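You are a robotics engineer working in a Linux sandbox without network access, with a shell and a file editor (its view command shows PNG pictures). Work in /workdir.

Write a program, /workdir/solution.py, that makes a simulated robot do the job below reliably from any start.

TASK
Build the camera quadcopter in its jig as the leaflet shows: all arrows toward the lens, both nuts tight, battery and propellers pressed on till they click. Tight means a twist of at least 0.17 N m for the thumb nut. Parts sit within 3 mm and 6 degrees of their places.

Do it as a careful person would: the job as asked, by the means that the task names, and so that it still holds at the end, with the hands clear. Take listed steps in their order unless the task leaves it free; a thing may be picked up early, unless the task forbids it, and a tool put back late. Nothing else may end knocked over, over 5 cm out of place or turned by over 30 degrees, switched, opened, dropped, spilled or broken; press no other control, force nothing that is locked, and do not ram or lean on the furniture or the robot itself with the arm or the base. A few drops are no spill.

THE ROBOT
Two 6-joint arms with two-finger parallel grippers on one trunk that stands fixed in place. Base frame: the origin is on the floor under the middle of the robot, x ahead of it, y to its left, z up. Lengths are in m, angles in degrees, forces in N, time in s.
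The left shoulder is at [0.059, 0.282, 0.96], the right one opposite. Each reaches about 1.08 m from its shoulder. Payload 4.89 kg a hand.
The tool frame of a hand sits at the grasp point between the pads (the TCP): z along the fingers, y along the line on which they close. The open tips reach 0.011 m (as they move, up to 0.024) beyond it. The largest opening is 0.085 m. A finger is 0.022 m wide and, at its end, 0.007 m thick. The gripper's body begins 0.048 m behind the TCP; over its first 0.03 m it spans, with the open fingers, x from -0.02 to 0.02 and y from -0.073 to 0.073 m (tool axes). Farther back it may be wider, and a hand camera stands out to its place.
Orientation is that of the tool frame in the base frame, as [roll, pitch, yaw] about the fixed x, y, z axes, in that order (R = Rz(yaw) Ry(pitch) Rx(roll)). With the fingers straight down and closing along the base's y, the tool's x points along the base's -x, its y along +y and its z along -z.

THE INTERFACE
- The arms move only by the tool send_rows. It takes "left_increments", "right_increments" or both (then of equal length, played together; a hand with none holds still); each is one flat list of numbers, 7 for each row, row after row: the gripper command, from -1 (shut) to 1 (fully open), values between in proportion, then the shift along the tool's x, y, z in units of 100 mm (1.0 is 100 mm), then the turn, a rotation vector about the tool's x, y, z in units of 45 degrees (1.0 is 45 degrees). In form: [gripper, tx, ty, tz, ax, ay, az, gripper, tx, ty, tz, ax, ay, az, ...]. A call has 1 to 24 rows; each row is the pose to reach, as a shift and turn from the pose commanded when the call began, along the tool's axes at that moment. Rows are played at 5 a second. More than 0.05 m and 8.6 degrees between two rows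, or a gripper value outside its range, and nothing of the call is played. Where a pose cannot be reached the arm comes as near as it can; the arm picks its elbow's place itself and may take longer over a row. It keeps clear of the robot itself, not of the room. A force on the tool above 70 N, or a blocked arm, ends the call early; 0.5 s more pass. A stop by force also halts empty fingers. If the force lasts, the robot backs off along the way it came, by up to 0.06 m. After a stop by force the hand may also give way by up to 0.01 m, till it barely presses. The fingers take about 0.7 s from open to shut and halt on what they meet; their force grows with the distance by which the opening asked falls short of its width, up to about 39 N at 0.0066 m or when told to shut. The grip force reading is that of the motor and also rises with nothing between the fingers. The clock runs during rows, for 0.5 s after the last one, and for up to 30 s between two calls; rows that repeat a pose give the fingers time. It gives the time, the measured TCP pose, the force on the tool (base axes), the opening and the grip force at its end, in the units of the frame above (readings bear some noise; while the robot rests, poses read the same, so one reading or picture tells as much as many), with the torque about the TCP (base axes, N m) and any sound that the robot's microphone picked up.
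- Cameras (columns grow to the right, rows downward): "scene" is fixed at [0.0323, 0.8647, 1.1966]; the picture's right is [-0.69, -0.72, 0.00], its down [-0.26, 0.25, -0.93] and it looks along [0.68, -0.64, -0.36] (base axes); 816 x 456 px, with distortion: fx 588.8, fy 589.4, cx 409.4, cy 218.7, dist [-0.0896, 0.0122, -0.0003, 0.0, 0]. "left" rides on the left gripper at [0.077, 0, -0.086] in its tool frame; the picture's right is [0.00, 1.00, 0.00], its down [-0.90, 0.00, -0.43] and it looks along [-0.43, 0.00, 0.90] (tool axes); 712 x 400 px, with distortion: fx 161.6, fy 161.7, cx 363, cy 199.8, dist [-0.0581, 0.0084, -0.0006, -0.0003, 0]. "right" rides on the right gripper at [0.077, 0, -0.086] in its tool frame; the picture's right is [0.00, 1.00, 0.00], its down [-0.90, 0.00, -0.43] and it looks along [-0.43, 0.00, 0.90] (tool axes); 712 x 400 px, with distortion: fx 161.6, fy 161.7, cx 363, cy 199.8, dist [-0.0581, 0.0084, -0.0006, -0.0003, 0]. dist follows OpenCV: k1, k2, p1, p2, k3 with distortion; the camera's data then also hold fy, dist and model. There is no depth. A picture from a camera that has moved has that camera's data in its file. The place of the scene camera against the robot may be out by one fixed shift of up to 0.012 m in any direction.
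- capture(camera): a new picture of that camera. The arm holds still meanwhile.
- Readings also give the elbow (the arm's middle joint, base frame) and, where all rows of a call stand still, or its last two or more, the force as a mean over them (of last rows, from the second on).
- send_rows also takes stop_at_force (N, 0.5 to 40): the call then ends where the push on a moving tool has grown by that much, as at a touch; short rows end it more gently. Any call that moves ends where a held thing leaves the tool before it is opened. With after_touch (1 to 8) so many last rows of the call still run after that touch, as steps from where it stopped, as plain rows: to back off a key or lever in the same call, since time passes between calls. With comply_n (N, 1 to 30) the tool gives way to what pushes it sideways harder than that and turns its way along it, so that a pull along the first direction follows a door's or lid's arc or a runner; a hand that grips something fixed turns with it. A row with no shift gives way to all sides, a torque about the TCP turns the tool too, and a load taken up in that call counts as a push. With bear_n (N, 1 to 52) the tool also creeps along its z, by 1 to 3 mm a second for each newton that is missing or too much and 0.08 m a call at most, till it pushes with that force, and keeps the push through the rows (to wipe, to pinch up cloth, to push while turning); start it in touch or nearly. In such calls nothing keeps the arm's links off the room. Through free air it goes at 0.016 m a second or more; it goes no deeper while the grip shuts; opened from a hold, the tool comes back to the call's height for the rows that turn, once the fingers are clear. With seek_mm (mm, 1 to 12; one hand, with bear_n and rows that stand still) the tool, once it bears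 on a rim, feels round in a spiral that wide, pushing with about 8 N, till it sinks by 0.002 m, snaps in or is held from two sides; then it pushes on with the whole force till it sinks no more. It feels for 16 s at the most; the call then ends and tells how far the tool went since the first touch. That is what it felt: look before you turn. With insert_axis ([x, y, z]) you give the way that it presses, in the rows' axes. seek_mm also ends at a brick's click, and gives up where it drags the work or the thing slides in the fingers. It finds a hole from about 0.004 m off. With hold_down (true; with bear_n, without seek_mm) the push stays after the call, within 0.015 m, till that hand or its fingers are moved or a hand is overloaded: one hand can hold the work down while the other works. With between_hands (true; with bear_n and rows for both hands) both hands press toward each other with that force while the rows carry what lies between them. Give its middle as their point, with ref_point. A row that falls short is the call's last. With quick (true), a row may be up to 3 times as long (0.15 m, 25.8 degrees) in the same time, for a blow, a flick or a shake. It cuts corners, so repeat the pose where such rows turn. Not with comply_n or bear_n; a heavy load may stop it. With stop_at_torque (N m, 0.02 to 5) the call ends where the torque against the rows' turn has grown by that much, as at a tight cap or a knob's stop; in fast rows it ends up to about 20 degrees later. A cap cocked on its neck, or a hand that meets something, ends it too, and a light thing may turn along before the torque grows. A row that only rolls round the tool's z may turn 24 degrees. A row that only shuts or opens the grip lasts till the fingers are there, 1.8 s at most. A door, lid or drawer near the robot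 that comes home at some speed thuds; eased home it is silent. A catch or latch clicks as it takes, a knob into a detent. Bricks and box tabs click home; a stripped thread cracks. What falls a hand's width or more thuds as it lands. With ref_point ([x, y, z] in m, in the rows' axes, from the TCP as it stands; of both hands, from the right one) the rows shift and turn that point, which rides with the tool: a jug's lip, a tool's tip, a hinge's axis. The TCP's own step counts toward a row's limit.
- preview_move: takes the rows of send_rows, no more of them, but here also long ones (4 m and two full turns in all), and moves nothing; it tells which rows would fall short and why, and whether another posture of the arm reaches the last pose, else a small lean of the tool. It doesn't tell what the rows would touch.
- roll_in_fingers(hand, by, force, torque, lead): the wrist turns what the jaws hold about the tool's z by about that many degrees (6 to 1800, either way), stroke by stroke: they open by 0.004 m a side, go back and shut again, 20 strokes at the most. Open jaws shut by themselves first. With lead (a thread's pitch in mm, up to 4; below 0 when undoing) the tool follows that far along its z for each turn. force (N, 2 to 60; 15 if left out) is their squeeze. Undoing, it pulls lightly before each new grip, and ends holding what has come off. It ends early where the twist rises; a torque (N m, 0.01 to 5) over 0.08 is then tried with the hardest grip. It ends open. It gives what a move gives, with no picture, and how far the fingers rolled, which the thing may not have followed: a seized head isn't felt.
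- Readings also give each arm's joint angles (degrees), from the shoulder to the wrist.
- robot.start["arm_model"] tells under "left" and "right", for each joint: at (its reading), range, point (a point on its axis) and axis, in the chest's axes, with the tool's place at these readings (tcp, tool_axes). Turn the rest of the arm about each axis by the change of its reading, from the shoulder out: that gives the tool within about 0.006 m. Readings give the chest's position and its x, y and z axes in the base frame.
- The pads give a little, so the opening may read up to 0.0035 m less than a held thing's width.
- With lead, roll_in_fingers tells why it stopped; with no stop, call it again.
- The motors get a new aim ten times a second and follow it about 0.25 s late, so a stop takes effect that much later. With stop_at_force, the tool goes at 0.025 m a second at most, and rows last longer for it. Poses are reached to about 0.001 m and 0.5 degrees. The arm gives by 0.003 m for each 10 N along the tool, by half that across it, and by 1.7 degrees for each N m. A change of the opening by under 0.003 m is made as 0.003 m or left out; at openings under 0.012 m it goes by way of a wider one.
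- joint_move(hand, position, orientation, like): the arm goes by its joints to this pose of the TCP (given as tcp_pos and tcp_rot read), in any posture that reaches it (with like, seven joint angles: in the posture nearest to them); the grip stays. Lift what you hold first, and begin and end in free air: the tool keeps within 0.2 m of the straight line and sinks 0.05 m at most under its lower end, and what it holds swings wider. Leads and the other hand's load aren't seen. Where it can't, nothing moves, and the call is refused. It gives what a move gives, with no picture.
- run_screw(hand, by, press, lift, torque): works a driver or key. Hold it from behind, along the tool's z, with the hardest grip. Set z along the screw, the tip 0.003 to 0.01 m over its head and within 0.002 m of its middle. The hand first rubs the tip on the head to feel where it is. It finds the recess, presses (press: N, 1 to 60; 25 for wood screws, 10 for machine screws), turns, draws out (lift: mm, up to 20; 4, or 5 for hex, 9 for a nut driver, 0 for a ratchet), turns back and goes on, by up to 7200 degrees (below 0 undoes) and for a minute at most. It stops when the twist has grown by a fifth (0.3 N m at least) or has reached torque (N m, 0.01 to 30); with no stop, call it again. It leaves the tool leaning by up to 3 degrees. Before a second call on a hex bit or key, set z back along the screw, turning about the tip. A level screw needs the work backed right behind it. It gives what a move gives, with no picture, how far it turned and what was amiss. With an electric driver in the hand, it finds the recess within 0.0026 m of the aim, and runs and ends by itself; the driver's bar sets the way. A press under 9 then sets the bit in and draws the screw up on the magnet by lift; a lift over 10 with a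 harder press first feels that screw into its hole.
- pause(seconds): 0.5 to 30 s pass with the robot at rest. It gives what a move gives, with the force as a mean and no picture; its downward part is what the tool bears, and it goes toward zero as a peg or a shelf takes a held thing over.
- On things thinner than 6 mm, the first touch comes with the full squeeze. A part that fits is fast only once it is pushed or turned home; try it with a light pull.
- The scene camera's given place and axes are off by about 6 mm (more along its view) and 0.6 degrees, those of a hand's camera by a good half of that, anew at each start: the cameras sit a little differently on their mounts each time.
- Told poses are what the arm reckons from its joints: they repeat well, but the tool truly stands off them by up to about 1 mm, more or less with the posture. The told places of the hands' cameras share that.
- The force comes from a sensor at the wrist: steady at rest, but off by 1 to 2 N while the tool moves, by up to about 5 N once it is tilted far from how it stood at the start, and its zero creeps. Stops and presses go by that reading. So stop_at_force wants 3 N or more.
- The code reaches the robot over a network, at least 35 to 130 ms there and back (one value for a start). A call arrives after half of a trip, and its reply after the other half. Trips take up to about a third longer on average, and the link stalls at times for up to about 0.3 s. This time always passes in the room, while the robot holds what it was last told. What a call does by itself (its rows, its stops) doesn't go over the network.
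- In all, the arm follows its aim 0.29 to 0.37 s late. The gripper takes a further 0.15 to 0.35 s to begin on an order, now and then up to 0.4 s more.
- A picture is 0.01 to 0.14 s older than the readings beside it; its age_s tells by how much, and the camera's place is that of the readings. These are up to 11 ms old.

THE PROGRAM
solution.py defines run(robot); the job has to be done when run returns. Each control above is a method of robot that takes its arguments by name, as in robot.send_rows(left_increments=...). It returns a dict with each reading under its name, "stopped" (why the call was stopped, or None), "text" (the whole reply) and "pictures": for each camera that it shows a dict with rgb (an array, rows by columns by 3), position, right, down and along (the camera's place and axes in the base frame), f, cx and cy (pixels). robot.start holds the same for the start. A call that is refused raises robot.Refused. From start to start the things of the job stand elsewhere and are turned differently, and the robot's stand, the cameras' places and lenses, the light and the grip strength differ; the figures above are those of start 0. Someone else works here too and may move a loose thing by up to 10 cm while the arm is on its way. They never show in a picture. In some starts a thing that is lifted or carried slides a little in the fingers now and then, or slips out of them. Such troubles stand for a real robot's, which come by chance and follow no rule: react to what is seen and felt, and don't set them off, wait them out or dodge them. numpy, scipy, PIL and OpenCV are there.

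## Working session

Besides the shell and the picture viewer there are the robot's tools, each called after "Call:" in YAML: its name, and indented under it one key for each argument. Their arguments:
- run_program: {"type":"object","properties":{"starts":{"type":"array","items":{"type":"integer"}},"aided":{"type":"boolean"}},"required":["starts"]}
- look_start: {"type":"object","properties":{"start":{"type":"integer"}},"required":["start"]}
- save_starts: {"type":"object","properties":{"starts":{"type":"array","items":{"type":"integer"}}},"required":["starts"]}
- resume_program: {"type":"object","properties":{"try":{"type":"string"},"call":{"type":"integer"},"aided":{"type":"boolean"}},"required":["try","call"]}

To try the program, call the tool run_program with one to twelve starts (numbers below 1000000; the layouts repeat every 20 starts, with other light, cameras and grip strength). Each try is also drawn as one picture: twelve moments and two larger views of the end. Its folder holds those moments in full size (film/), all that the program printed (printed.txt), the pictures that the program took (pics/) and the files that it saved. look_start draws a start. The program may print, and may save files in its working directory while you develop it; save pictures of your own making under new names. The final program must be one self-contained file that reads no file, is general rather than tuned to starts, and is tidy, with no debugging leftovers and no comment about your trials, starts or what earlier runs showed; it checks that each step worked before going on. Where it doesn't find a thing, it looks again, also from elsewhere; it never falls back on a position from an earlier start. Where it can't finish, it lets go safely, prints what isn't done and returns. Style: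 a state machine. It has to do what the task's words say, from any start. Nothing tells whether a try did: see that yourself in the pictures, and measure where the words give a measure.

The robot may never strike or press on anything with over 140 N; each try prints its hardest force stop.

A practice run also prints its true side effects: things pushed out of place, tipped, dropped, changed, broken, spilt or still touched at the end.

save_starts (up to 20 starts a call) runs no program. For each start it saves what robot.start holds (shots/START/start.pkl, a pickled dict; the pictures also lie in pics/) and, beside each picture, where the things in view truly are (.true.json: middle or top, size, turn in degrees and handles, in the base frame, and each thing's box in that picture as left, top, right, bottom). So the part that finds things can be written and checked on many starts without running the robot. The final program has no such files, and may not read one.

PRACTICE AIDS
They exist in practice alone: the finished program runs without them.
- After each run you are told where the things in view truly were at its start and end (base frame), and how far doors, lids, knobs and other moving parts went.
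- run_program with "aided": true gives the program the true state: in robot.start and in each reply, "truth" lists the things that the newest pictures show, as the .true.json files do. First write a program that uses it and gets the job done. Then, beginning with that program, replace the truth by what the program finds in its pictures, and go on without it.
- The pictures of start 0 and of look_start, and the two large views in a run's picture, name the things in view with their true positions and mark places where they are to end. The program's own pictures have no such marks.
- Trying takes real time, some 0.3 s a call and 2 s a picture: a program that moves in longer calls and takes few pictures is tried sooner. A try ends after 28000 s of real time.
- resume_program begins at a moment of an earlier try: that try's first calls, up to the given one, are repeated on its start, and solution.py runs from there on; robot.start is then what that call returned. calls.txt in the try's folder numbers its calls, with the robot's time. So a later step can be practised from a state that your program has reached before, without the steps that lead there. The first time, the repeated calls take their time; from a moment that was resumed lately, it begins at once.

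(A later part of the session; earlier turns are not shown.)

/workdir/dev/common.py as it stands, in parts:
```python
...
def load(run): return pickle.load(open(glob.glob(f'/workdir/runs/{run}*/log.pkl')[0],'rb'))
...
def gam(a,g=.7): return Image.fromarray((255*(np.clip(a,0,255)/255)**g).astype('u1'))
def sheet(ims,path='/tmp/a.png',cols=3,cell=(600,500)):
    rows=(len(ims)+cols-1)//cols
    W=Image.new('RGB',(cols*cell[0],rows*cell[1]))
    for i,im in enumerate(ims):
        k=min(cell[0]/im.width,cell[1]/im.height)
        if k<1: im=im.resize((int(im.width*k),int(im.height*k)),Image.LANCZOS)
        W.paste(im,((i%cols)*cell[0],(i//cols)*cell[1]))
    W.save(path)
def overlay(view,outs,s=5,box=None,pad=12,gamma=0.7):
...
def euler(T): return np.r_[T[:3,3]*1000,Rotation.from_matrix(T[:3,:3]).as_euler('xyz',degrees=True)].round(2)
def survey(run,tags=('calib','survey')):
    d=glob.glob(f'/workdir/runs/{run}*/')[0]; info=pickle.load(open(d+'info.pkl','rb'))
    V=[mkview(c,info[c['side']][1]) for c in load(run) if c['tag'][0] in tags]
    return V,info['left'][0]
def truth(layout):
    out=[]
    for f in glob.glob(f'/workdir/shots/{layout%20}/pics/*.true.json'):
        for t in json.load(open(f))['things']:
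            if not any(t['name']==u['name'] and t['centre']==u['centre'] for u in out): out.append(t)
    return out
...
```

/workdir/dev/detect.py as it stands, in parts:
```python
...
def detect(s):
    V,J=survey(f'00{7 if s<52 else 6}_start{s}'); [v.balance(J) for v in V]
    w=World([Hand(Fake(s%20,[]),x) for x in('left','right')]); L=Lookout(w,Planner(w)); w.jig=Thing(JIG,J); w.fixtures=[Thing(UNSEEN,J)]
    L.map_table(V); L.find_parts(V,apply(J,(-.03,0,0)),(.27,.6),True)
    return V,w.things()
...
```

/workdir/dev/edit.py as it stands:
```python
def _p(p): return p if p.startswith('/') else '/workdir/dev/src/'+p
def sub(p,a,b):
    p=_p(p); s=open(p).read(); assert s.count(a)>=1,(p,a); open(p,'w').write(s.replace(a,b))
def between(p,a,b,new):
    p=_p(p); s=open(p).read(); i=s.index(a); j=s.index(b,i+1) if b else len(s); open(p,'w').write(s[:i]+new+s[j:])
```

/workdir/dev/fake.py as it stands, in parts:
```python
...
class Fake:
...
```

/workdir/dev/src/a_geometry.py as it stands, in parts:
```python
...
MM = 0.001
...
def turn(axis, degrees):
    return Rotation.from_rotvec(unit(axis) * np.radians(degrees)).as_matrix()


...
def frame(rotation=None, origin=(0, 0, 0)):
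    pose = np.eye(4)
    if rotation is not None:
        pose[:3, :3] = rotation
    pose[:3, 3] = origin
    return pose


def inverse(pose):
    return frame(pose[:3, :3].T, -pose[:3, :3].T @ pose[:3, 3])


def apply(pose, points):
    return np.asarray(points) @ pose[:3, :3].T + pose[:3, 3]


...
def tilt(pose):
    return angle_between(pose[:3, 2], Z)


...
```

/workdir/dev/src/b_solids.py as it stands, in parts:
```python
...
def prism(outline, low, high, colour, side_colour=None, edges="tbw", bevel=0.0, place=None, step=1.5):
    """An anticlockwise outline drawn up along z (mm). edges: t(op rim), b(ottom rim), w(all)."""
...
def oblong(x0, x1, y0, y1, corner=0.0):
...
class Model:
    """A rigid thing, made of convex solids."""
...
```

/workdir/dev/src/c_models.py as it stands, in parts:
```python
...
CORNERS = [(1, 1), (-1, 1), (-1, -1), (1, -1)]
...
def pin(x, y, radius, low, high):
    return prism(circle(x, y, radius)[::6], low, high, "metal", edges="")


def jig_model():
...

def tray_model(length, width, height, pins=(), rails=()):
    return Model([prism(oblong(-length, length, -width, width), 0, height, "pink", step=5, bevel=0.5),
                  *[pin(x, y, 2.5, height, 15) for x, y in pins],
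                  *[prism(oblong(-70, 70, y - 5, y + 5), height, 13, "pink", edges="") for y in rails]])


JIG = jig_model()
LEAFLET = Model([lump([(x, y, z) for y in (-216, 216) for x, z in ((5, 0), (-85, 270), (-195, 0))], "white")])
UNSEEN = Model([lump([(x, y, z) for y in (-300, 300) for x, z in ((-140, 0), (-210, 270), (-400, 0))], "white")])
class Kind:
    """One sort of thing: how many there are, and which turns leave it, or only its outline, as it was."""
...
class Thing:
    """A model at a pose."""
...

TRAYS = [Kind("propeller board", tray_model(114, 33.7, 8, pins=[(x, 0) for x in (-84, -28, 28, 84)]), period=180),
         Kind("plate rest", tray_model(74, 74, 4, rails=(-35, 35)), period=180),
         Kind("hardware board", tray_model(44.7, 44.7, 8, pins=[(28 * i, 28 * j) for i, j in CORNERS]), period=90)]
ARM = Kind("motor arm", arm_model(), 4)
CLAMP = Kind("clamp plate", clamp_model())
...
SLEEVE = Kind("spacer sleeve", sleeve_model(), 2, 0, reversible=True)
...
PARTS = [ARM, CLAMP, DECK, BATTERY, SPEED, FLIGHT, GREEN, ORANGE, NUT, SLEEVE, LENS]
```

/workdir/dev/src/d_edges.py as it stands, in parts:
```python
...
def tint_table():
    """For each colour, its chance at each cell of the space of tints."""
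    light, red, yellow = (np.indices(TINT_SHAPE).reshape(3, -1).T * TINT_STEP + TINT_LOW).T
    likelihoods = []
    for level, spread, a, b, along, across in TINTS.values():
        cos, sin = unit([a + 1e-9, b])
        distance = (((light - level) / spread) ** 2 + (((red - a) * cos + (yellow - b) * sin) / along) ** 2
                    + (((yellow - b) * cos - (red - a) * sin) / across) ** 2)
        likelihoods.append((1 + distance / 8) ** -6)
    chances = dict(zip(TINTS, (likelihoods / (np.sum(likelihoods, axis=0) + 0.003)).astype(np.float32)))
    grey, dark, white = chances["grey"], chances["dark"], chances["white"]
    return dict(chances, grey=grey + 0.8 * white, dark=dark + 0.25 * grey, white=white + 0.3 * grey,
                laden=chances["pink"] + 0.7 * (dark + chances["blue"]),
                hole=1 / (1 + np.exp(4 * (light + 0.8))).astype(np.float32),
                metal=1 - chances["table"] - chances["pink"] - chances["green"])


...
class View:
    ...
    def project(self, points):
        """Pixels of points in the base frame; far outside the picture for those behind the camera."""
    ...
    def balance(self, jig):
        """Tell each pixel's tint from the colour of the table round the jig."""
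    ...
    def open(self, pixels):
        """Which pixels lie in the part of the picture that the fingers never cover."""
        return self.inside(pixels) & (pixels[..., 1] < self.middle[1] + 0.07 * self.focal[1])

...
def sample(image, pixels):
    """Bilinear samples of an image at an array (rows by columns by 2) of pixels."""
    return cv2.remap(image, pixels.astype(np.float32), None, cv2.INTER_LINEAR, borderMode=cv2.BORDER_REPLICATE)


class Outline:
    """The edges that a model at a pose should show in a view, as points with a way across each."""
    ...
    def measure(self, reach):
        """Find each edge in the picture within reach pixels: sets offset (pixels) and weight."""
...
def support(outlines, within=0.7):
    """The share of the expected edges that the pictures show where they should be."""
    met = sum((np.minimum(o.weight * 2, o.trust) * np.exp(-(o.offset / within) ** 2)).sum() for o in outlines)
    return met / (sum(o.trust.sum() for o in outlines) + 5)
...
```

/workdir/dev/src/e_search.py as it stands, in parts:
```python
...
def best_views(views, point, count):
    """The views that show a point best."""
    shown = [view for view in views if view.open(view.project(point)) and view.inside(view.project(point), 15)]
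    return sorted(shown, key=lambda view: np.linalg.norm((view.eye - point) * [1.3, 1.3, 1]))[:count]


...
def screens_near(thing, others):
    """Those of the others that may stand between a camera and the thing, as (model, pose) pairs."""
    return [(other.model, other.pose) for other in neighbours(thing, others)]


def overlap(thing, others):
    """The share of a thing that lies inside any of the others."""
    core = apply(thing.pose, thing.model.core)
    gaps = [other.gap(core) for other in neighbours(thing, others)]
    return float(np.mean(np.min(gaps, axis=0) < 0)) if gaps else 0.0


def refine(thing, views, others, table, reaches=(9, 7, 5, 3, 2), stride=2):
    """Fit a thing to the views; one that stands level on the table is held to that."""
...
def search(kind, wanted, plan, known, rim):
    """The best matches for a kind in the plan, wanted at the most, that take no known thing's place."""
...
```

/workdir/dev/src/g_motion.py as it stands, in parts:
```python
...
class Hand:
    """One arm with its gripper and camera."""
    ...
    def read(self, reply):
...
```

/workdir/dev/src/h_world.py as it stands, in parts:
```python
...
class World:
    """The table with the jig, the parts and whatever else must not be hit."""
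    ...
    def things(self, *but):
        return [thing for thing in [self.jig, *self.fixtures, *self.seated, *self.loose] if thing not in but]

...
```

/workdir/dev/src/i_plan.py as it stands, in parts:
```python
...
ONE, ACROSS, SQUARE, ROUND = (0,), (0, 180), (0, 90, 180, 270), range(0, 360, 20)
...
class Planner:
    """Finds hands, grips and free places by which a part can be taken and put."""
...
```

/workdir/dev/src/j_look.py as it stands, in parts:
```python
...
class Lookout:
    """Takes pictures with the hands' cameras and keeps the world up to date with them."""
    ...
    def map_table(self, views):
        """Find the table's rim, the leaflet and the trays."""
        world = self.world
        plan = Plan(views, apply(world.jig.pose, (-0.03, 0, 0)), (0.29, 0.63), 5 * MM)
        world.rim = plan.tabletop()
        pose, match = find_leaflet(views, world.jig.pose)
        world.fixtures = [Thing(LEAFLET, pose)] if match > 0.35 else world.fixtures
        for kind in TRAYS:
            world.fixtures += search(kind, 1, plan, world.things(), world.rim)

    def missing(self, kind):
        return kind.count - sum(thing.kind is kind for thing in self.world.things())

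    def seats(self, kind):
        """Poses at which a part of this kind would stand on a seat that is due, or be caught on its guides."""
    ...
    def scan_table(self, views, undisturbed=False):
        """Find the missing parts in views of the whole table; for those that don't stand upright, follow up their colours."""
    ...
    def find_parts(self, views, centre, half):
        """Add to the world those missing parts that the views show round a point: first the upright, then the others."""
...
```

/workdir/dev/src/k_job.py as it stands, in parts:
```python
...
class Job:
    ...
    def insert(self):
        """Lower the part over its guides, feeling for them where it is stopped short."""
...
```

```bash
cd /workdir/dev && python - <<'E'
s=open('detect.py').read()
s=s.replace("L.map_table(V); L.find_parts(V,apply(J,(-.03,0,0)),(.27,.6),True)","""def lr(hand,spot):
        print('  look_round',(spot*1000).round(),[k.name for k in PARTS if L.missing(k)],flush=True); L.find_parts(best_views(V,spot,5),np.r_[spot[:2],w.table],.12)
    L.look_round=lr; L.map_table(V); L.scan_table(V,True)""")
open('detect.py','w').write(s)
E
(python detect.py 40 41 42 43 44 45 46 47 48 49 > /tmp/d1.txt 2>&1 &  python detect.py 50 51 52 53 54 55 56 57 58 59 > /tmp/d2.txt 2>&1; wait); cat /tmp/d1.txt /tmp/d2.txt
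```

```text
40 9s pro:, pla:47, har:, mot:,,,, cla:, top:, bat:, spe:, fli:, gre:,, ora:,, thu:,, spa:,, fli:,
41 11s pro:, pla:53, har:, mot:,,,54, cla:, top:, bat:, spe:, fli:, gre:,, ora:,, thu:,, spa:,, fli:,
42 10s pro:, pla:, har:, mot:,,,, cla:, top:, bat:, spe:, fli:, gre:,, ora:(e1 y3 t0/0),, thu:,, spa:,, fli:53,
43 8s pro:, pla:, har:, mot:,,,, cla:, top:, bat:, spe:, fli:, gre:,, ora:,, thu:,, spa:,, fli:,
44 13s pro:, pla:37, har:, mot:,,,53, cla:, top:, bat:51, spe:, fli:, gre:,, ora:,(e1 y3 t0/2), thu:,, spa:,, fli:,
45 9s pro:, pla:50, har:, mot:,,,, cla:, top:, bat:, spe:, fli:, gre:,, ora:,, thu:,, spa:,, fli:,
  look_round [ 942. -135.  740.] ['spacer sleeve']
  look_round [950.  70. 740.] ['spacer sleeve']
  look_round [ 600. -375.  740.] ['spacer sleeve']
  look_round [ 767. -182.  740.] ['spacer sleeve']
  look_round [730.   0. 740.] ['spacer sleeve']
46 25s pro:, pla:, har:, mot:,,,, cla:, top:, bat:, spe:, fli:50, gre:,, ora:,, thu:,?, spa:MISSING, fli:,
  look_round [842. 164. 740.] ['green propeller']
47 19s pro:, pla:53, har:, mot:,,,48, cla:, top:, bat:55, spe:, fli:, gre:,?, ora:,, thu:,, spa:,53, fli:,
48 12s pro:52, pla:, har:, mot:,,,54, cla:, top:, bat:, spe:, fli:, gre:,, ora:,, thu:,, spa:,, fli:,
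49 10s pro:, pla:51, har:, mot:,,,, cla:, top:, bat:, spe:, fli:, gre:,, ora:,, thu:,?, spa:,47, fli:,
50 15s pro:, pla:45, har:, mot:,,,, cla:, top:, bat:54, spe:51, fli:, gre:,, ora:,, thu:,, spa:,53, fli:,
  look_round [1049. -173.  739.] ['spacer sleeve']
  look_round [ 764. -165.  739.] ['spacer sleeve']
51 16s pro:, pla:52, har:, mot:,,,, cla:, top:, bat:, spe:, fli:, gre:,, ora:,, thu:,, spa:,?, fli:,
  look_round [1029.   85.  739.] ['green propeller']
  look_round [739. 400. 739.] ['green propeller']
52 16s pro:, pla:39, har:, mot:,,,(e3 y-1 t7/0), cla:, top:, bat:, spe:, fli:, gre:(e1 y-3 t0/0),?, ora:,, thu:,, spa:,, fli:,
53 10s pro:, pla:42, har:, mot:,,,, cla:, top:, bat:, spe:, fli:, gre:,, ora:,, thu:,, spa:,, fli:,
54 8s pro:, pla:44, har:, mot:,,,, cla:, top:, bat:, spe:, fli:, gre:,, ora:,, thu:,, spa:,, fli:,
  look_round [579. 167. 739.] ['orange propeller']
55 21s pro:, pla:54, har:, mot:,,,, cla:, top:, bat:52, spe:(e1 y90 t0/0), fli:, gre:,(e1 y-2 t6/0), ora:,?, thu:,, spa:,, fli:47,
56 9s pro:, pla:, har:, mot:,,,, cla:, top:, bat:, spe:, fli:, gre:,, ora:,, thu:,, spa:,, fli:,
57 10s pro:, pla:, har:, mot:,,,, cla:, top:, bat:49, spe:, fli:, gre:,, ora:,, thu:,, spa:,, fli:,
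58 7s pro:, pla:48, har:, mot:,,,, cla:, top:, bat:, spe:, fli:, gre:,, ora:,, thu:,, spa:,, fli:,
59 9s pro:, pla:, har:, mot:,,,, cla:, top:, bat:, spe:, fli:, gre:,, ora:,, thu:,, spa:,, fli:,
```

```bash
cd /workdir/dev && cat common.py | head -40; cat > /tmp/t46.py <<'E'
import sys; sys.path[:0]=['/workdir/dev']
from detect import *
V,J=survey('007_start46'); [v.balance(J) for v in V]
TR=truth(46)
for u in TR:
    if 'sleeve' in u['name'] or 'nut' in u['name'] or 'hardware' in u['name']: print(u['name'],(u['centre']*1000).round(),u['tilt'])
F=pickle.load(open('found/6.pkl','rb'))
for n,T,q in F:
    if n and ('sleeve' in n or 'nut' in n or 'hardware' in n): print('found',n,(T[:3,3]*1000).round(),round(q,2),tilt(T))
c=[T[:3,3] for n,T,q in F if n=='hardware board'][0]
ims=[]
for v in best_views(V,c,4):
    p=v.project(c).astype(int); im=np.pad(v.rgb,((60,60),(60,60),(0,0)))[p[1]:p[1]+120,p[0]:p[0]+120]
    ims.append(cv2.resize(im,None,fx=3,fy=3,interpolation=cv2.INTER_CUBIC))
cv2.imwrite('/tmp/a.png',np.hstack(ims)[...,::-1])
E
python /tmp/t46.py
```

```text
import sys,pickle,glob,json,time; sys.path[:0]=['/workdir/dev','/workdir/dev/src']
from d_edges import *
from PIL import Image, ImageDraw
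np.set_printoptions(precision=3,suppress=True,linewidth=200)
def load(run): return pickle.load(open(glob.glob(f'/workdir/runs/{run}*/log.pkl')[0],'rb'))
def mkview(c,mount=np.eye(4)):
    tool=c['tool'] if 'tool' in c else frame(c['tR'],c['tp'])
    v=View(c,tool,mount); v.screens=[(hand_shape(int(round(min(c['width'],.085)/MM))),tool)]; v.c=c; v.side=c['side']; return v
def gam(a,g=.7): return Image.fromarray((255*(np.clip(a,0,255)/255)**g).astype('u1'))
def sheet(ims,path='/tmp/a.png',cols=3,cell=(600,500)):
    rows=(len(ims)+cols-1)//cols
    W=Image.new('RGB',(cols*cell[0],rows*cell[1]))
    for i,im in enumerate(ims):
        k=min(cell[0]/im.width,cell[1]/im.height)
        if k<1: im=im.resize((int(im.width*k),int(im.height*k)),Image.LANCZOS)
        W.paste(im,((i%cols)*cell[0],(i//cols)*cell[1]))
    W.save(path)
def overlay(view,outs,s=5,box=None,pad=12,gamma=0.7):
    px=np.vstack([o.pixels for o in outs])
    if box is None:
        if not len(px): return Image.new('RGB',(10,10))
        lo=np.maximum(px.min(0)-pad,0).astype(int);hi=np.minimum(px.max(0)+pad,view.size).astype(int)
    else: lo,hi=np.array(box[:2]),np.array(box[2:])
    im=gam(view.rgb[lo[1]:hi[1],lo[0]:hi[0]],gamma).resize(tuple(((hi-lo)*s).astype(int)),Image.BICUBIC)
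    d=ImageDraw.Draw(im)
    for o in outs:
        for p,n,f,w in zip(o.pixels,o.normal,o.offset,o.weight):
            a=(p-lo+.5)*s;b=(p+n*f-lo+.5)*s
            if w>0.1: d.line([*a,*b],fill='red')
            d.rectangle([a[0]-.5,a[1]-.5,a[0]+.5,a[1]+.5],fill='cyan' if w>0.1 else 'magenta')
    return im
def crop(view,point,half=.05,s=4,gamma=.7):
    p=view.project(np.array(point)[None])[0]; r=max(8,int(half*161.6/np.linalg.norm(point-view.eye)))
    im=gam(view.rgb,gamma).crop((int(p[0]-r),int(p[1]-r),int(p[0]+r),int(p[1]+r)))
    return im.resize((int(2*r*s),)*2,Image.BICUBIC)
def euler(T): return np.r_[T[:3,3]*1000,Rotation.from_matrix(T[:3,:3]).as_euler('xyz',degrees=True)].round(2)
def survey(run,tags=('calib','survey')):
    d=glob.glob(f'/workdir/runs/{run}*/')[0]; info=pickle.load(open(d+'info.pkl','rb'))
    V=[mkview(c,info[c['side']][1]) for c in load(run) if c['tag'][0] in tags]
    return V,info['left'][0]Traceback (most recent call last):
  File "/tmp/t46.py", line 6, in <module>
    if 'sleeve' in u['name'] or 'nut' in u['name'] or 'hardware' in u['name']: print(u['name'],(u['centre']*1000).round(),u['tilt'])
                                                                                               ^^^^^^^^^^^^^^^^^^^^^^^^
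AttributeError: 'list' object has no attribute 'round'. Did you mean: 'count'?
```

```bash
cd /workdir/dev && sed -i "s/(u\['centre'\]\*1000)/(np.array(u['centre'])*1000)/" /tmp/t46.py && python /tmp/t46.py
```

```text
spacer sleeve [ 504. -360.  753.] 0
spacer sleeve [ 763. -177.  757.] 0
thumb nut [ 670. -495.  751.] 44
found hardware board [ 609. -265.  740.] 0.71 5.8525545140731926e-05
found thumb nut [ 530. -146.  749.] 0.71 1.2213138762538427
found thumb nut [ 666. -491.  746.] 0.63 44.1435593279233
found spacer sleeve [ 504. -360.  740.] 0.83 2.680903629165514e-05
```

```bash
cd /workdir/dev && sed -i "s/^c=.*/c=np.array([.763,-.177,.757])/" /tmp/t46.py && python /tmp/t46.py >/dev/null
```

```text
(no output)
```

View /tmp/a.png

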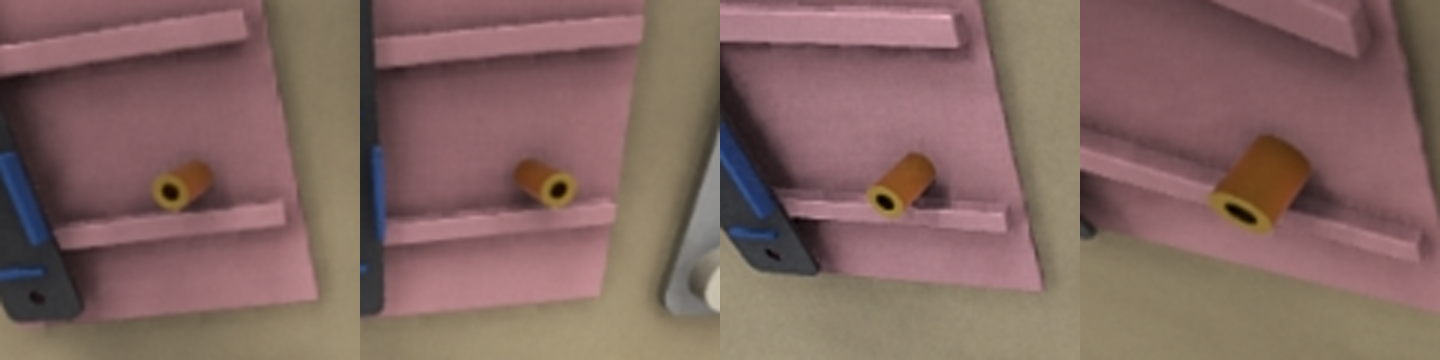

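```bash
cd /workdir/dev && sed -n 110,254p src/d_edges.py
```

```text
    def inside(self, pixels, margin=0):
        return ((pixels >= margin) & (pixels <= self.size - 1 - margin)).all(-1)

    def hidden(self, points, screens=()):
        """Which points lie behind the hand itself or behind one of the (model, pose) screens."""
        offsets = points - self.eye
        distance = np.linalg.norm(offsets, axis=1)
        rays = offsets / distance[:, None]
        covered = np.zeros(len(points), bool)
        for model, pose in [*self.screens, *screens]:
            to_centre = apply(pose, model.centre) - self.eye
            rows = np.flatnonzero(to_centre @ to_centre - (rays @ to_centre) ** 2 < model.radius ** 2)
            if len(rows):
                depth = model.cast(apply(inverse(pose), self.eye), rays[rows] @ pose[:3, :3])[0]
                covered[rows] |= depth < distance[rows] - 0.7 * MM
        return covered


def sample(image, pixels):
    """Bilinear samples of an image at an array (rows by columns by 2) of pixels."""
    return cv2.remap(image, pixels.astype(np.float32), None, cv2.INTER_LINEAR, borderMode=cv2.BORDER_REPLICATE)


class Outline:
    """The edges that a model at a pose should show in a view, as points with a way across each."""

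    def __init__(self, view, model, pose, screens=(), stride=1):
        eye = apply(inverse(pose), view.eye)
        rows, owner = model.edges(eye)
        facing = ((rows[:, 6:].reshape(-1, 2, 3) * (eye - rows[:, None, :3])).sum(2) > 0).sum(1)
        shown = (facing == 1) | ((facing == 2) & model.two_tone[owner]) | ~rows[:, 6:].any(1)
        self.index = np.flatnonzero(shown)[::stride]
        points, tangent, wall, cap = rows[self.index].reshape(-1, 4, 3).transpose(1, 0, 2)
        owner = owner[self.index]
        across = unit(np.cross(points - eye, tangent))
        across *= np.where((across * (wall + cap)).sum(1) < 0, -1, 1)[:, None]
        shares = (across * wall).sum(1), (across * cap).sum(1)
        rounding = np.array([s.bevel for s in model.solids])[owner] * (shares[0] + shares[1] - 1)
        points = points - across * np.where((shares[0] > 0) & (shares[1] > 0), rounding, 0)[:, None]

        pixels = view.project(apply(pose, points))
        along = view.project(apply(pose, points + tangent * MM * 0.1)) - pixels
        normal = unit(along[:, ::-1] * [1, -1])
        gain = ((view.project(apply(pose, points + across * MM * 0.1)) - pixels) * normal).sum(1) / (MM * 0.1)
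        normal *= np.sign(gain)[:, None]
        gain = np.maximum(np.abs(gain), 1.0)

        probes = points + across * (np.array([-2.2, -0.9, 0.9, 2.2])[:, None] / gain)[..., None]
        depth, which, face = (a.reshape(4, -1) for a in model.cast(eye, unit(probes - eye).reshape(-1, 3)))
        colour = model.colours(which, face)
        flip = (which[1] != owner) | ((which[2] == owner) & (face[2] != 0))
        depth, which, face, colour = (np.where(flip, a[::-1], a) for a in (depth, which, face, colour))
        sign = np.where(flip, -1.0, 1.0)[:, None]
        distance = np.linalg.norm(points - eye, axis=1)
        keep = ((which[1] == owner) & (colour[1] != colour[2]) & np.isin(colour[1], list(FADES))
                & ((depth[2] > distance - 4 / gain) | (which[2] == owner)) & view.inside(pixels, 4))
        keep[keep] &= ~view.hidden(apply(pose, probes[0][keep]), screens)
        keep[keep] &= ~view.hidden(apply(pose, probes[3][keep]), screens)
        lone = ((colour[0] == colour[1]) & (face[0] == face[1]) & (colour[3] == colour[2]) & (face[3] == face[2]))

        self.view, self.index = view, self.index[keep]
        self.points, self.pixels = apply(pose, points[keep]), pixels[keep]
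        self.normal = (normal * sign)[keep]
        self.slope = (across * sign * gain[:, None])[keep] @ pose[:3, :3].T
        self.colour, self.beyond = colour[1][keep], colour[2][keep]
        self.trust = (np.where(lone, 1.0, 0.3) * np.minimum(1, np.linalg.norm(along, axis=1) * 10))[keep]
        self.offset = self.weight = np.zeros(len(self.points))

    def measure(self, reach):
        """Find each edge in the picture within reach pixels: sets offset (pixels) and weight."""
        if not len(self.points):
            return self
        steps = np.arange(-np.ceil(reach) - 2, np.ceil(reach) + 2.1, 0.5)
        spots = self.pixels[:, None] + self.normal[:, None] * steps[:, None]
        sideways = self.normal[:, None, ::-1] * [0.8, -0.8]
        profile = sum(sample(self.view.smooth, spots + k * sideways) for k in (-1, 0, 1)) / 3
        drop = profile[:, :-2] - profile[:, 2:]
        wide = profile[:, :-6] - profile[:, 6:]
        drop, steps = drop[:, 2:-2], steps[3:-3]
        fade = unit([FADES[c] for c in self.colour])
        polarity = np.clip(np.einsum("nkc,nc->nk", unit(wide), fade) * 4 + 0.3, 0, 1)
        strength = np.linalg.norm(drop, axis=2)
        peaks = np.zeros(strength.shape, bool)
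        peaks[:, 1:-1] = (strength[:, 1:-1] >= strength[:, :-2]) & (strength[:, 1:-1] >= strength[:, 2:])
        likeness = self.likeness(spots[:, :-6], spots[:, 6:])
        merit = np.sqrt(strength) * (0.25 + likeness) * polarity * peaks * np.exp(-0.5 * (steps / reach) ** 2)
        rows, best = np.arange(len(merit)), np.clip(merit.argmax(1), 1, len(steps) - 2)
        before, at, after = (strength[rows, best + k] for k in (-1, 0, 1))
        self.offset = steps[best] + 0.25 * np.clip((after - before) / np.maximum(2 * at - before - after, 1e-6), -1, 1)
        clarity = np.clip((at - 2.5) / 9, 0, 1) * polarity[rows, best] * (merit[rows, best] > 0)
        self.weight = self.trust * clarity * np.minimum(1, 0.4 + 1.5 * likeness[rows, best])
        return self

    def likeness(self, inner, outer):
        """How much more the inner pixels have each edge's colour than the outer ones."""
        likeness = np.full(inner.shape[:-1], 0.5)
        for colour in set(self.colour) if self.view.tints is not None else ():
            rows = self.colour == colour
            inside, outside = (CHANCES[colour][self.view.tint_at(pixels[rows])] for pixels in (inner, outer))
            likeness[rows] = inside * (1 - outside)
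        return likeness

    def jacobian(self, about):
        return np.c_[self.slope, np.cross(self.points - about, self.slope)]


def robust_step(jacobian, offset, weight, scale, stiffness, pull):
    """The step that best explains the offsets, outliers aside, against a prior."""
    step = np.zeros(jacobian.shape[1])
    for widen in (3, 2, 1.4, 1, 1):
        kept = weight / (1 + ((offset - jacobian @ step) / (scale * widen)) ** 2) ** 2
        information = (jacobian.T * kept) @ jacobian + stiffness
        step = np.linalg.solve(information, jacobian.T @ (kept * offset) + stiffness @ pull)
    return step


def fit(model, pose, views, reaches, spread, screens=(), stride=1):
    """The pose at which the model's edges lie on those in the views, and the outlines last measured.

    spread holds how far the pose may stray from the one given, in metres and in degrees (each one figure, or three).
    """
    stiffness = np.diag(0.1 / np.r_[np.ones(3) * spread[0], np.radians(np.ones(3) * spread[1])] ** 2)
    prior, middle = pose, frame(origin=model.centre)
    for reach in reaches:
        outlines = [Outline(view, model, pose, screens, stride).measure(reach) for view in views]
        about = apply(pose, model.centre)
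        jacobian = np.vstack([o.jacobian(about) for o in outlines])
        offset, weight = np.concatenate([o.offset for o in outlines]), np.concatenate([o.weight for o in outlines])
        step = robust_step(jacobian, offset, weight * INDEPENDENT / max(INDEPENDENT, weight.sum()),
                           max(0.35, reach / 4), stiffness, difference(prior @ middle, pose @ middle))
        pose = nudged(pose @ middle, step) @ inverse(middle)
        for outline in outlines:
            outline.offset = outline.offset - outline.jacobian(about) @ step
    return pose, outlines


def support(outlines, within=0.7):
    """The share of the expected edges that the pictures show where they should be."""
    met = sum((np.minimum(o.weight * 2, o.trust) * np.exp(-(o.offset / within) ** 2)).sum() for o in outlines)
    return met / (sum(o.trust.sum() for o in outlines) + 5)
RECORD, TAG, LOG = [], [], []  # DEV
def note(*words): LOG.append(" ".join(str(np.round(w, 2)) if isinstance(w, (float, np.ndarray, np.floating)) else str(w) for w in words))  # DEV
def show(views, model, pose, screens=()): SHOWN.extend((view.number, list(TAG), (o := Outline(view, model, pose, screens).measure(2)).pixels, o.normal, o.offset, o.weight) for view in views)  # DEV
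SHOWN, CALLS = [], [0]  # DEV
def mmdeg(step): return np.r_[step[:3] / MM, np.degrees(step[3:])]  # DEV
```

```bash
cd /workdir/dev && python - <<'E'
import sys; sys.path.insert(0,'/workdir/dev')
from edit import *
sub('d_edges.py','''                laden=chances["pink"]''','''                yellow=chances["yellow"] + 0.7 * chances["orange"], laden=chances["pink"]''')
E
(python detect.py 46 47 49 44 > /tmp/d1.txt 2>&1 &  python detect.py 50 51 55 57 > /tmp/d2.txt 2>&1; wait); cat /tmp/d1.txt /tmp/d2.txt
```

```text
  look_round [ 942. -135.  740.] ['spacer sleeve']
  look_round [950.  70. 740.] ['spacer sleeve']
  look_round [ 762. -177.  740.] ['spacer sleeve']
46 19s pro:, pla:, har:, mot:,,,, cla:, top:, bat:, spe:, fli:50, gre:,, ora:,, thu:,?, spa:,30?(e1 y-0 t70/0), fli:,
  look_round [842. 164. 740.] ['green propeller']
47 19s pro:, pla:53, har:, mot:,,,48, cla:, top:, bat:53, spe:, fli:, gre:,?, ora:,, thu:,, spa:,, fli:,
49 9s pro:, pla:51, har:, mot:,,,, cla:, top:, bat:, spe:, fli:, gre:,, ora:,, thu:,?, spa:,, fli:,
44 14s pro:, pla:37, har:, mot:,,,53, cla:, top:, bat:49, spe:, fli:, gre:,, ora:,(e1 y3 t0/2), thu:,, spa:,, fli:,
50 16s pro:, pla:45, har:, mot:,,,, cla:, top:, bat:52, spe:51, fli:, gre:,, ora:,, thu:,, spa:,, fli:,
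  look_round [ 764. -165.  739.] ['spacer sleeve']
51 15s pro:, pla:52, har:, mot:,,,, cla:, top:, bat:, spe:, fli:, gre:,, ora:,, thu:,, spa:,?, fli:,
  look_round [579. 167. 739.] ['orange propeller']
55 19s pro:, pla:54, har:, mot:,,,, cla:, top:, bat:51, spe:(e1 y90 t0/0), fli:, gre:,(e1 y-2 t6/0), ora:,?, thu:,, spa:,, fli:47,
57 10s pro:, pla:, har:, mot:,,,, cla:, top:, bat:48, spe:, fli:, gre:,, ora:,, thu:,, spa:,, fli:,
```

```bash
cd /workdir/dev && cat > /tmp/t46.py <<'E'
import sys; sys.path[:0]=['/workdir/dev']
from detect import *
V,J=survey('007_start46'); [v.balance(J) for v in V]
F=pickle.load(open('found/6.pkl','rb'))
K={k.name:k for k in TRAYS+PARTS}
known=[Thing(K[n].model,T,K[n]) for n,T,q in F if n and 'sleeve' not in n]+[Thing(JIG,J)]
for t in known:
    if t.kind and t.kind.name=='plate rest': print(euler(t.pose))
c=np.array([.763,-.177,.757]); views=best_views(V,c,5)
t=refine(Thing(SLEEVE.model,frame(origin=c-13.15*MM*Z),SLEEVE),views,known,J[2,3]); print(euler(t.pose),t.quality,overlap(t,known))
outs=[Outline(v,t.model,t.pose,screens_near(t,known)).measure(2) for v in views]
print([len(o.points) for o in outs], support(outs))
sheet([overlay(v,[o],8) for v,o in zip(views,outs)],cols=5,cell=(320,320))
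E
python /tmp/t46.py
```

```text
[ 753.96 -212.88  740.38    0.      0.      6.  ]
[ 763.42 -176.53  744.33    0.23   -1.56   -2.17] 0.7938501854094328 0.5
[69, 69, 69, 69, 69] 0.8017444144817524
```

```bash
cd /workdir/dev && cat > /tmp/t2.py <<'E'
import sys; sys.path[:0]=['/workdir/dev']
from detect import *
ims=[]
for s in range(40,60):
    F=pickle.load(open(f'found/{s%20}.pkl','rb')); TR=truth(s)
    T=[T for n,T,q in F if n=='plate rest'][0]
    print(s,euler(T)[[0,1,5]],[(u['name'][:5],round(u['yaw'])) for u in TR if 'rest' in u['name']], [(n[:5],euler(inverse(T)@P)[[0,1,2,5]].round().tolist()) for n,P,q in F if n and n!='plate rest' and np.linalg.norm(P[:2,3]-T[:2,3])<.08])
E
python /tmp/t2.py
```

```text
40 [831.11 -57.    11.74] [] [('top d', [11.0, -47.0, 13.0, -179.0])]
41 [ 773.85 -165.66   -0.2 ] [] [('top d', [11.0, -47.0, 12.0, -180.0])]
42 [ 663.61 -277.33    2.98] [] [('top d', [11.0, -47.0, 13.0, -180.0])]
43 [681.71 -85.99   4.75] [] [('top d', [11.0, -47.0, 13.0, -180.0])]
44 [816.67 -97.42   3.35] [] [('top d', [11.0, -47.0, 14.0, -179.0])]
45 [ 826.96 -124.14   87.6 ] [] [('top d', [-47.0, -10.0, 13.0, 90.0])]
46 [ 753.96 -212.88    6.  ] [] [('top d', [10.0, -47.0, 13.0, -180.0]), ('space', [6.0, 45.0, 12.0, 128.0])]
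47 [ 859.51 -203.56  166.81] [] [('top d', [-11.0, 47.0, 13.0, 0.0])]
48 [ 713.91 -102.35  177.77] [] [('top d', [-10.0, 47.0, 12.0, -0.0])]
49 [ 674.77 -265.9     0.03] [] [('top d', [11.0, -47.0, 14.0, 180.0]), ('space', [16.0, 53.0, 5.0, 2.0])]
50 [ 723.89 -114.31    0.13] [] [('top d', [10.0, -47.0, 14.0, -180.0])]
51 [ 816.55 -252.51    0.51] [] [('top d', [10.0, -46.0, 13.0, 180.0])]
52 [ 779.99 -209.19   -5.35] [] [('clamp', [-58.0, 43.0, 13.0, -177.0]), ('top d', [10.0, -46.0, 14.0, -180.0])]
53 [ 796.07 -295.7   108.38] [] [('clamp', [73.0, -7.0, 13.0, -77.0]), ('top d', [-47.0, -10.0, 14.0, 90.0])]
54 [ 847.77 -228.33    1.89] [] [('top d', [11.0, -46.0, 14.0, -180.0])]
55 [ 708.21 -154.89   82.4 ] [] [('top d', [-47.0, -11.0, 13.0, 90.0])]
56 [ 780.52 -238.83  155.83] [] [('top d', [-11.0, 47.0, 13.0, 0.0])]
57 [ 666.11 -104.41   -2.81] [] [('top d', [11.0, -47.0, 13.0, 180.0])]
58 [ 877.14 -173.86   74.91] [] [('top d', [-47.0, -11.0, 14.0, 90.0])]
59 [ 887.07 -135.39  113.44] [] [('top d', [-47.0, -11.0, 13.0, 90.0])]
```

```bash
cd /workdir/dev && python - <<'E'
import sys; sys.path.insert(0,'/workdir/dev')
from edit import *
between('c_models.py','def tray_model(','JIG = jig_model()','''def rails(colour, edges):
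    return [prism(oblong(-70, 70, y - 5, y + 5), 4, 13, colour, edges=edges) for y in (-35, 35)]


def tray_model(length, width, height, fittings):
    return Model([prism(oblong(-length, length, -width, width), 0, height, "pink", step=5, bevel=0.5), *fittings])


RAILS = Model(rails("white", "t"))
''')
between('c_models.py','TRAYS = [','ARM = Kind','''REST = Kind("plate rest", tray_model(74, 74, 4, rails("pink", "")), period=90)
TRAYS = [Kind("propeller board", tray_model(114, 33.7, 8, [pin(x, 0, 2.5, 8, 15) for x in (-84, -28, 28, 84)]), period=180), REST,
         Kind("hardware board", tray_model(44.7, 44.7, 8, [pin(28 * i, 28 * j, 2.5, 8, 15) for i, j in CORNERS]), period=90)]
''')
sub('j_look.py','''            world.fixtures += search(kind, 1, plan, world.things(), world.rim)
''','''            world.fixtures += search(kind, 1, plan, world.things(), world.rim)
        for rest in (tray for tray in world.fixtures if tray.kind is REST):
            showing = best_views(views, rest.centre, 6)
            rest.pose = max((rest.pose, rest.pose @ frame(turn(Z, 90))),
                            key=lambda pose: support([Outline(view, RAILS, pose).measure(2) for view in showing], 1.2))
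''')
E
cat > /tmp/t2.py <<'E'
import sys; sys.path[:0]=['/workdir/dev']
from detect import *
for s in map(int,sys.argv[1:]):
    V,J=survey(f'00{7 if s<52 else 6}_start{s}'); [v.balance(J) for v in V]
    w=World([Hand(Fake(s%20,[]),x) for x in('left','right')]); L=Lookout(w,Planner(w)); w.jig=Thing(JIG,J); w.fixtures=[Thing(UNSEEN,J)]
    L.map_table(V); r=[t for t in w.fixtures if t.kind is REST][0]
    F=pickle.load(open(f'found/{s%20}.pkl','rb')); D=[T for n,T,q in F if n=='top deck'][0]
    print(s,len(w.fixtures),round(r.quality,2),euler(inverse(r.pose)@D)[[0,1,5]].round(),[round(support([Outline(v,RAILS,p).measure(2) for v in best_views(V,r.centre,6)],1.2),2) for p in (r.pose,r.pose@frame(turn(Z,90)))],flush=True)
E
(python /tmp/t2.py 40 41 42 43 44 45 46 47 48 49 > /tmp/d1.txt 2>&1 &  python /tmp/t2.py 50 51 52 53 54 55 56 57 58 59 > /tmp/d2.txt 2>&1; wait); cat /tmp/d1.txt /tmp/d2.txt
```

```text
40 4 0.47 [  11.  -47. -179.] [np.float64(0.04), np.float64(0.02)]
41 4 0.53 [  11.  -47. -180.] [np.float64(0.05), np.float64(0.02)]
42 4 0.57 [  11.  -47. -180.] [np.float64(0.03), np.float64(0.02)]
43 4 0.58 [  11.  -47. -180.] [np.float64(0.04), np.float64(0.02)]
44 4 0.37 [  11.  -47. -179.] [np.float64(0.04), np.float64(0.02)]
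45 4 0.5 [-10.  47.   0.] [np.float64(0.05), np.float64(0.03)]
46 4 0.59 [  10.  -47. -180.] [np.float64(0.04), np.float64(0.02)]
47 4 0.54 [-11.  47.   0.] [np.float64(0.04), np.float64(0.02)]
48 4 0.64 [-10.  47.  -0.] [np.float64(0.07), np.float64(0.02)]
49 4 0.51 [-47. -11.  90.] [np.float64(0.02), np.float64(0.02)]
50 4 0.45 [  10.  -47. -180.] [np.float64(0.04), np.float64(0.02)]
51 4 0.52 [ 10. -46. 180.] [np.float64(0.05), np.float64(0.02)]
52 4 0.39 [  10.  -46. -180.] [np.float64(0.03), np.float64(0.03)]
53 4 0.4 [  10.  -47. -179.] [np.float64(0.05), np.float64(0.02)]
54 4 0.44 [  11.  -46. -180.] [np.float64(0.04), np.float64(0.04)]
55 4 0.54 [-11.  47.  -0.] [np.float64(0.04), np.float64(0.02)]
56 4 0.6 [-11.  47.   0.] [np.float64(0.04), np.float64(0.03)]
57 4 0.58 [ 11. -47. 180.] [np.float64(0.05), np.float64(0.03)]
58 4 0.48 [-11.  47.   0.] [np.float64(0.03), np.float64(0.02)]
59 4 0.54 [  11.  -47. -180.] [np.float64(0.04), np.float64(0.03)]
```

```bash
cd /workdir/dev && cat > /tmp/t3.py <<'E'
import sys; sys.path[:0]=['/workdir/dev']
from detect import *
ims=[]
for s in (46,48,43):
    V,J=survey(f'00{7 if s<52 else 6}_start{s}'); [v.balance(J) for v in V]
    F=pickle.load(open(f'found/{s%20}.pkl','rb')); R=[T for n,T,q in F if n=='plate rest'][0]; D=[T for n,T,q in F if n=='top deck'][0]
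    R=min((R@frame(turn(Z,a)) for a in (0,90,180,270)),key=lambda R:np.linalg.norm(euler(inverse(R)@D)[:2]-(11,-47)))
    g=np.stack([*np.meshgrid(np.arange(-100,100,.5),np.arange(100,-100,-.5)),np.full((400,400),13.)],-1)*MM
    v=best_views(V,R[:3,3],1)[0]
    im=gam(sample(v.rgb,v.project(apply(R,g.reshape(-1,3))).reshape(400,400,2))); d=ImageDraw.Draw(im)
    for k in range(-80,81,20): d.text((200+2*k-6,0),str(k)); d.text((0,200-2*k-5),str(k))
    ims.append(im)
sheet(ims,cols=3,cell=(400,400))
E
python /tmp/t3.py
```

```text
(no output)
```

View /tmp/a.png

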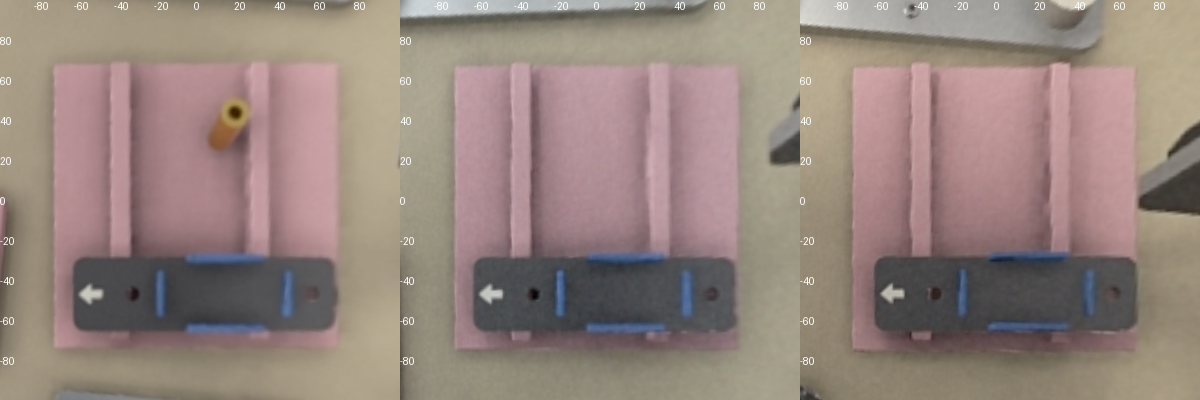

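```bash
cd /workdir/dev && python - <<'E'
import sys; sys.path.insert(0,'/workdir/dev')
from edit import *
sub('c_models.py','prism(oblong(-70, 70, y - 5, y + 5), 4, 13, colour, edges=edges) for y in (-35, 35)','prism(oblong(x - 4.7, x + 4.7, -70, 70), 4, 13, colour, edges=edges) for x in (-40, 30)')
sub('j_look.py','''max((rest.pose, rest.pose @ frame(turn(Z, 90))),''','''max((rest.pose @ frame(turn(Z, yaw)) for yaw in SQUARE),''')
E
sed -i 's/for p in (r.pose,r.pose@frame(turn(Z,90)))/for p in (r.pose@frame(turn(Z,a)) for a in SQUARE)/; s/\[round(support/[round(float(support/; s/,1.2),2)/,1.2)),2)/' /tmp/t2.py
(python /tmp/t2.py 40 41 42 43 44 45 46 47 48 49 > /tmp/d1.txt 2>&1 &  python /tmp/t2.py 50 51 52 53 54 55 56 57 58 59 > /tmp/d2.txt 2>&1; wait); cat /tmp/d1.txt /tmp/d2.txt
```

```text
40 4 0.48 [  11.  -47. -179.] [0.5, 0.06, 0.02, 0.03]
41 4 0.54 [  11.  -47. -180.] [0.35, 0.06, 0.01, 0.03]
42 4 0.58 [  11.  -47. -180.] [0.49, 0.05, 0.02, 0.03]
43 4 0.59 [  11.  -47. -180.] [0.43, 0.06, 0.01, 0.02]
44 4 0.38 [  11.  -47. -179.] [0.39, 0.08, 0.02, 0.03]
45 4 0.5 [  11.  -47. -180.] [0.36, 0.09, 0.05, 0.05]
46 4 0.6 [  10.  -47. -180.] [0.5, 0.06, 0.03, 0.03]
47 4 0.53 [  11.  -47. -180.] [0.5, 0.05, 0.01, 0.03]
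48 4 0.63 [ 10. -47. 180.] [0.47, 0.08, 0.03, 0.04]
49 4 0.52 [ 11. -47. 180.] [0.4, 0.04, 0.01, 0.02]
50 4 0.47 [  10.  -47. -180.] [0.47, 0.05, 0.01, 0.03]
51 4 0.54 [ 10. -46. 180.] [0.46, 0.08, 0.03, 0.04]
52 4 0.4 [  10.  -46. -180.] [0.33, 0.08, 0.02, 0.02]
53 4 0.43 [  10.  -47. -179.] [0.37, 0.09, 0.03, 0.07]
54 4 0.47 [  11.  -46. -180.] [0.42, 0.07, 0.02, 0.04]
55 4 0.53 [ 11. -47. 180.] [0.3, 0.03, 0.01, 0.02]
56 4 0.59 [  11.  -47. -180.] [0.46, 0.03, 0.01, 0.03]
57 4 0.59 [ 11. -47. 180.] [0.43, 0.07, 0.02, 0.04]
58 4 0.47 [  11.  -47. -180.] [0.43, 0.04, 0.01, 0.03]
59 4 0.55 [  11.  -47. -180.] [0.44, 0.04, 0.01, 0.04]
```

```bash
cd /workdir/dev && (python detect.py 40 41 42 43 44 45 46 47 48 49 > /tmp/d1.txt 2>&1 &  python detect.py 50 51 52 53 54 55 56 57 58 59 > /tmp/d2.txt 2>&1; wait); grep -h -E "MISS|\(e|look_r" /tmp/d1.txt /tmp/d2.txt; cat t_plan.py
```

```text
42 10s pro:, pla:, har:, mot:,,,, cla:, top:, bat:, spe:, fli:, gre:,, ora:(e1 y3 t0/0),, thu:,, spa:,, fli:53,
44 13s pro:, pla:38, har:, mot:,,,53, cla:, top:, bat:49, spe:, fli:, gre:,, ora:,(e1 y3 t0/2), thu:,, spa:,, fli:,
  look_round [842. 164. 740.] ['green propeller']
  look_round [ 764. -165.  739.] ['spacer sleeve']
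  look_round [1029.   85.  739.] ['green propeller']
  look_round [739. 400. 739.] ['green propeller']
52 15s pro:, pla:40, har:, mot:,,,(e3 y-1 t7/0), cla:, top:, bat:, spe:, fli:, gre:(e1 y-3 t0/0),?, ora:,, thu:,, spa:,, fli:,
  look_round [579. 167. 739.] ['orange propeller']
55 16s pro:, pla:53, har:, mot:,,,, cla:, top:, bat:51, spe:(e1 y90 t0/0), fli:, gre:,(e1 y-2 t6/0), ora:,?, thu:,, spa:,, fli:47,
"""offline planner test on the detected layouts"""
import sys; sys.path[:0]=['/workdir/dev']
from common import *
from i_plan import *
from fake import Fake
K={k.name:k for k in TRAYS+PARTS}
def mkworld(l):
    r=Fake(l,[]); w=World([Hand(r,s) for s in('left','right')])
    F=pickle.load(open(f'/workdir/dev/found/{l}.pkl','rb'))
    w.jig=Thing(JIG,F[0][1]); w.fixtures=[Thing(LEAFLET,F[1][1])]+[Thing(K[n].model,T,K[n]) for n,T,q in F[2:5]]
    w.loose=[Thing(K[n].model,T,K[n]) for n,T,q in F[5:]]
    w.rim=ConvexHull(np.array([apply(w.jig.pose,(x,y,0))[:2] for x in(-.3,.24) for y in(-.58,.58)])).equations
    return w
if __name__=='__main__':
  for l in map(int,sys.argv[1:]):
    w=mkworld(l); P=Planner(w); txt=''; t=time.time(); worst=0
    for st in P.steps:
        for k in range(8):
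            t1=time.time(); m=P.move_for(st); worst=max(worst,time.time()-t1)
            if not m:
                txt+=f' {st.kind.name[:3]}:NONE'; p=next((p for p in w.loose if p.kind is st.kind),None) or Thing(st.kind.model,np.eye(4),st.kind)
                if p in w.loose: w.loose.remove(p)
                p.pose=w.jig.pose@st.seat if not st.carrier else st.carrier.part.pose@st.seat; st.part=p; w.seated.append(p); break
            pitch=f'p{m.taking.grip.pitch}' if m.taking.grip.pitch else ''
            t0=tilt(m.part.pose); m.part.pose=m.leaving.pose
            if not m.step:
                R=m.leaving.pose[:3,:3]; R=align(R@m.part.model.settled(-R[2]),-Z)@R
                m.part.pose=shifted(lying(m.part.model,R),np.r_[m.part.centre[:2],w.table])
                if t0>25 or tilt(m.leaving.pose)>1: pitch=f'T{t0:.0f}>{tilt(m.leaving.pose):.0f}>{tilt(R):.0f}'
            if m.step:
                if pitch or m.cost>6: txt+=f' {st.kind.name[:3]}:{m.cost-2:.0f}{pitch}'
                w.loose.remove(m.part); w.seated.append(m.part); st.part=m.part; break
            txt+=f' [{m.part.kind.name[:3]}{pitch}]'
    print(l,f'{time.time()-t:.0f}s/{worst:.0f}',txt,flush=True)
```

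```bash
cd /workdir/dev && (python t_plan.py 0 1 2 3 4 5 6 7 8 9 > /tmp/d1.txt 2>&1 &  python t_plan.py 10 11 12 13 14 15 16 17 18 19 > /tmp/d2.txt 2>&1; wait); cat /tmp/d1.txt /tmp/d2.txt
```

```text
0 3s/1  [gre] [cla] mot:7p12 spe:3p12 [spa] fli:2p12
1 1s/0  cla:5 spa:2p12 bat:2p12
2 1s/0  [ora]
3 1s/0 
4 2s/1  [ora] cla:3p12 fli:3p12 thu:1p3 [batp12]
5 1s/0  [spa] [thu]
6 5s/1  mot:4p12 [thuT44>0>0] [thu] gre:2p12
7 6s/2  [spa] fli:2p12 thu:1p3 [thup24] gre:4p24 [ora] [greT96>40>0]
8 1s/0 
9 1s/0  [ora] [gre] [thuT40>0>0]
10 2s/1  [spa] fli:2p12
11 10s/7  [orap24] mot:2p12 [spaT73>15>0] gre:3p12
12 3s/2  mot:4 [greT96>40>0]
13 1s/0  [gre]
14 2s/0  mot:2p12 gre:3p12 ora:6p36 gre:4p12
15 4s/2  [thu] [oraT95>40>0] [grep12]
16 2s/1  [gre] [ora] [clap12]
17 2s/1  [thu] [cla] [ora]
18 1s/0  mot:3p12 mot:10p36 spe:5p24 gre:3p12 ora:3p12 gre:5p24
19 1s/0  [spa] [fli] cla:3p12 spe:3p12 top:3p12 gre:3p12
```

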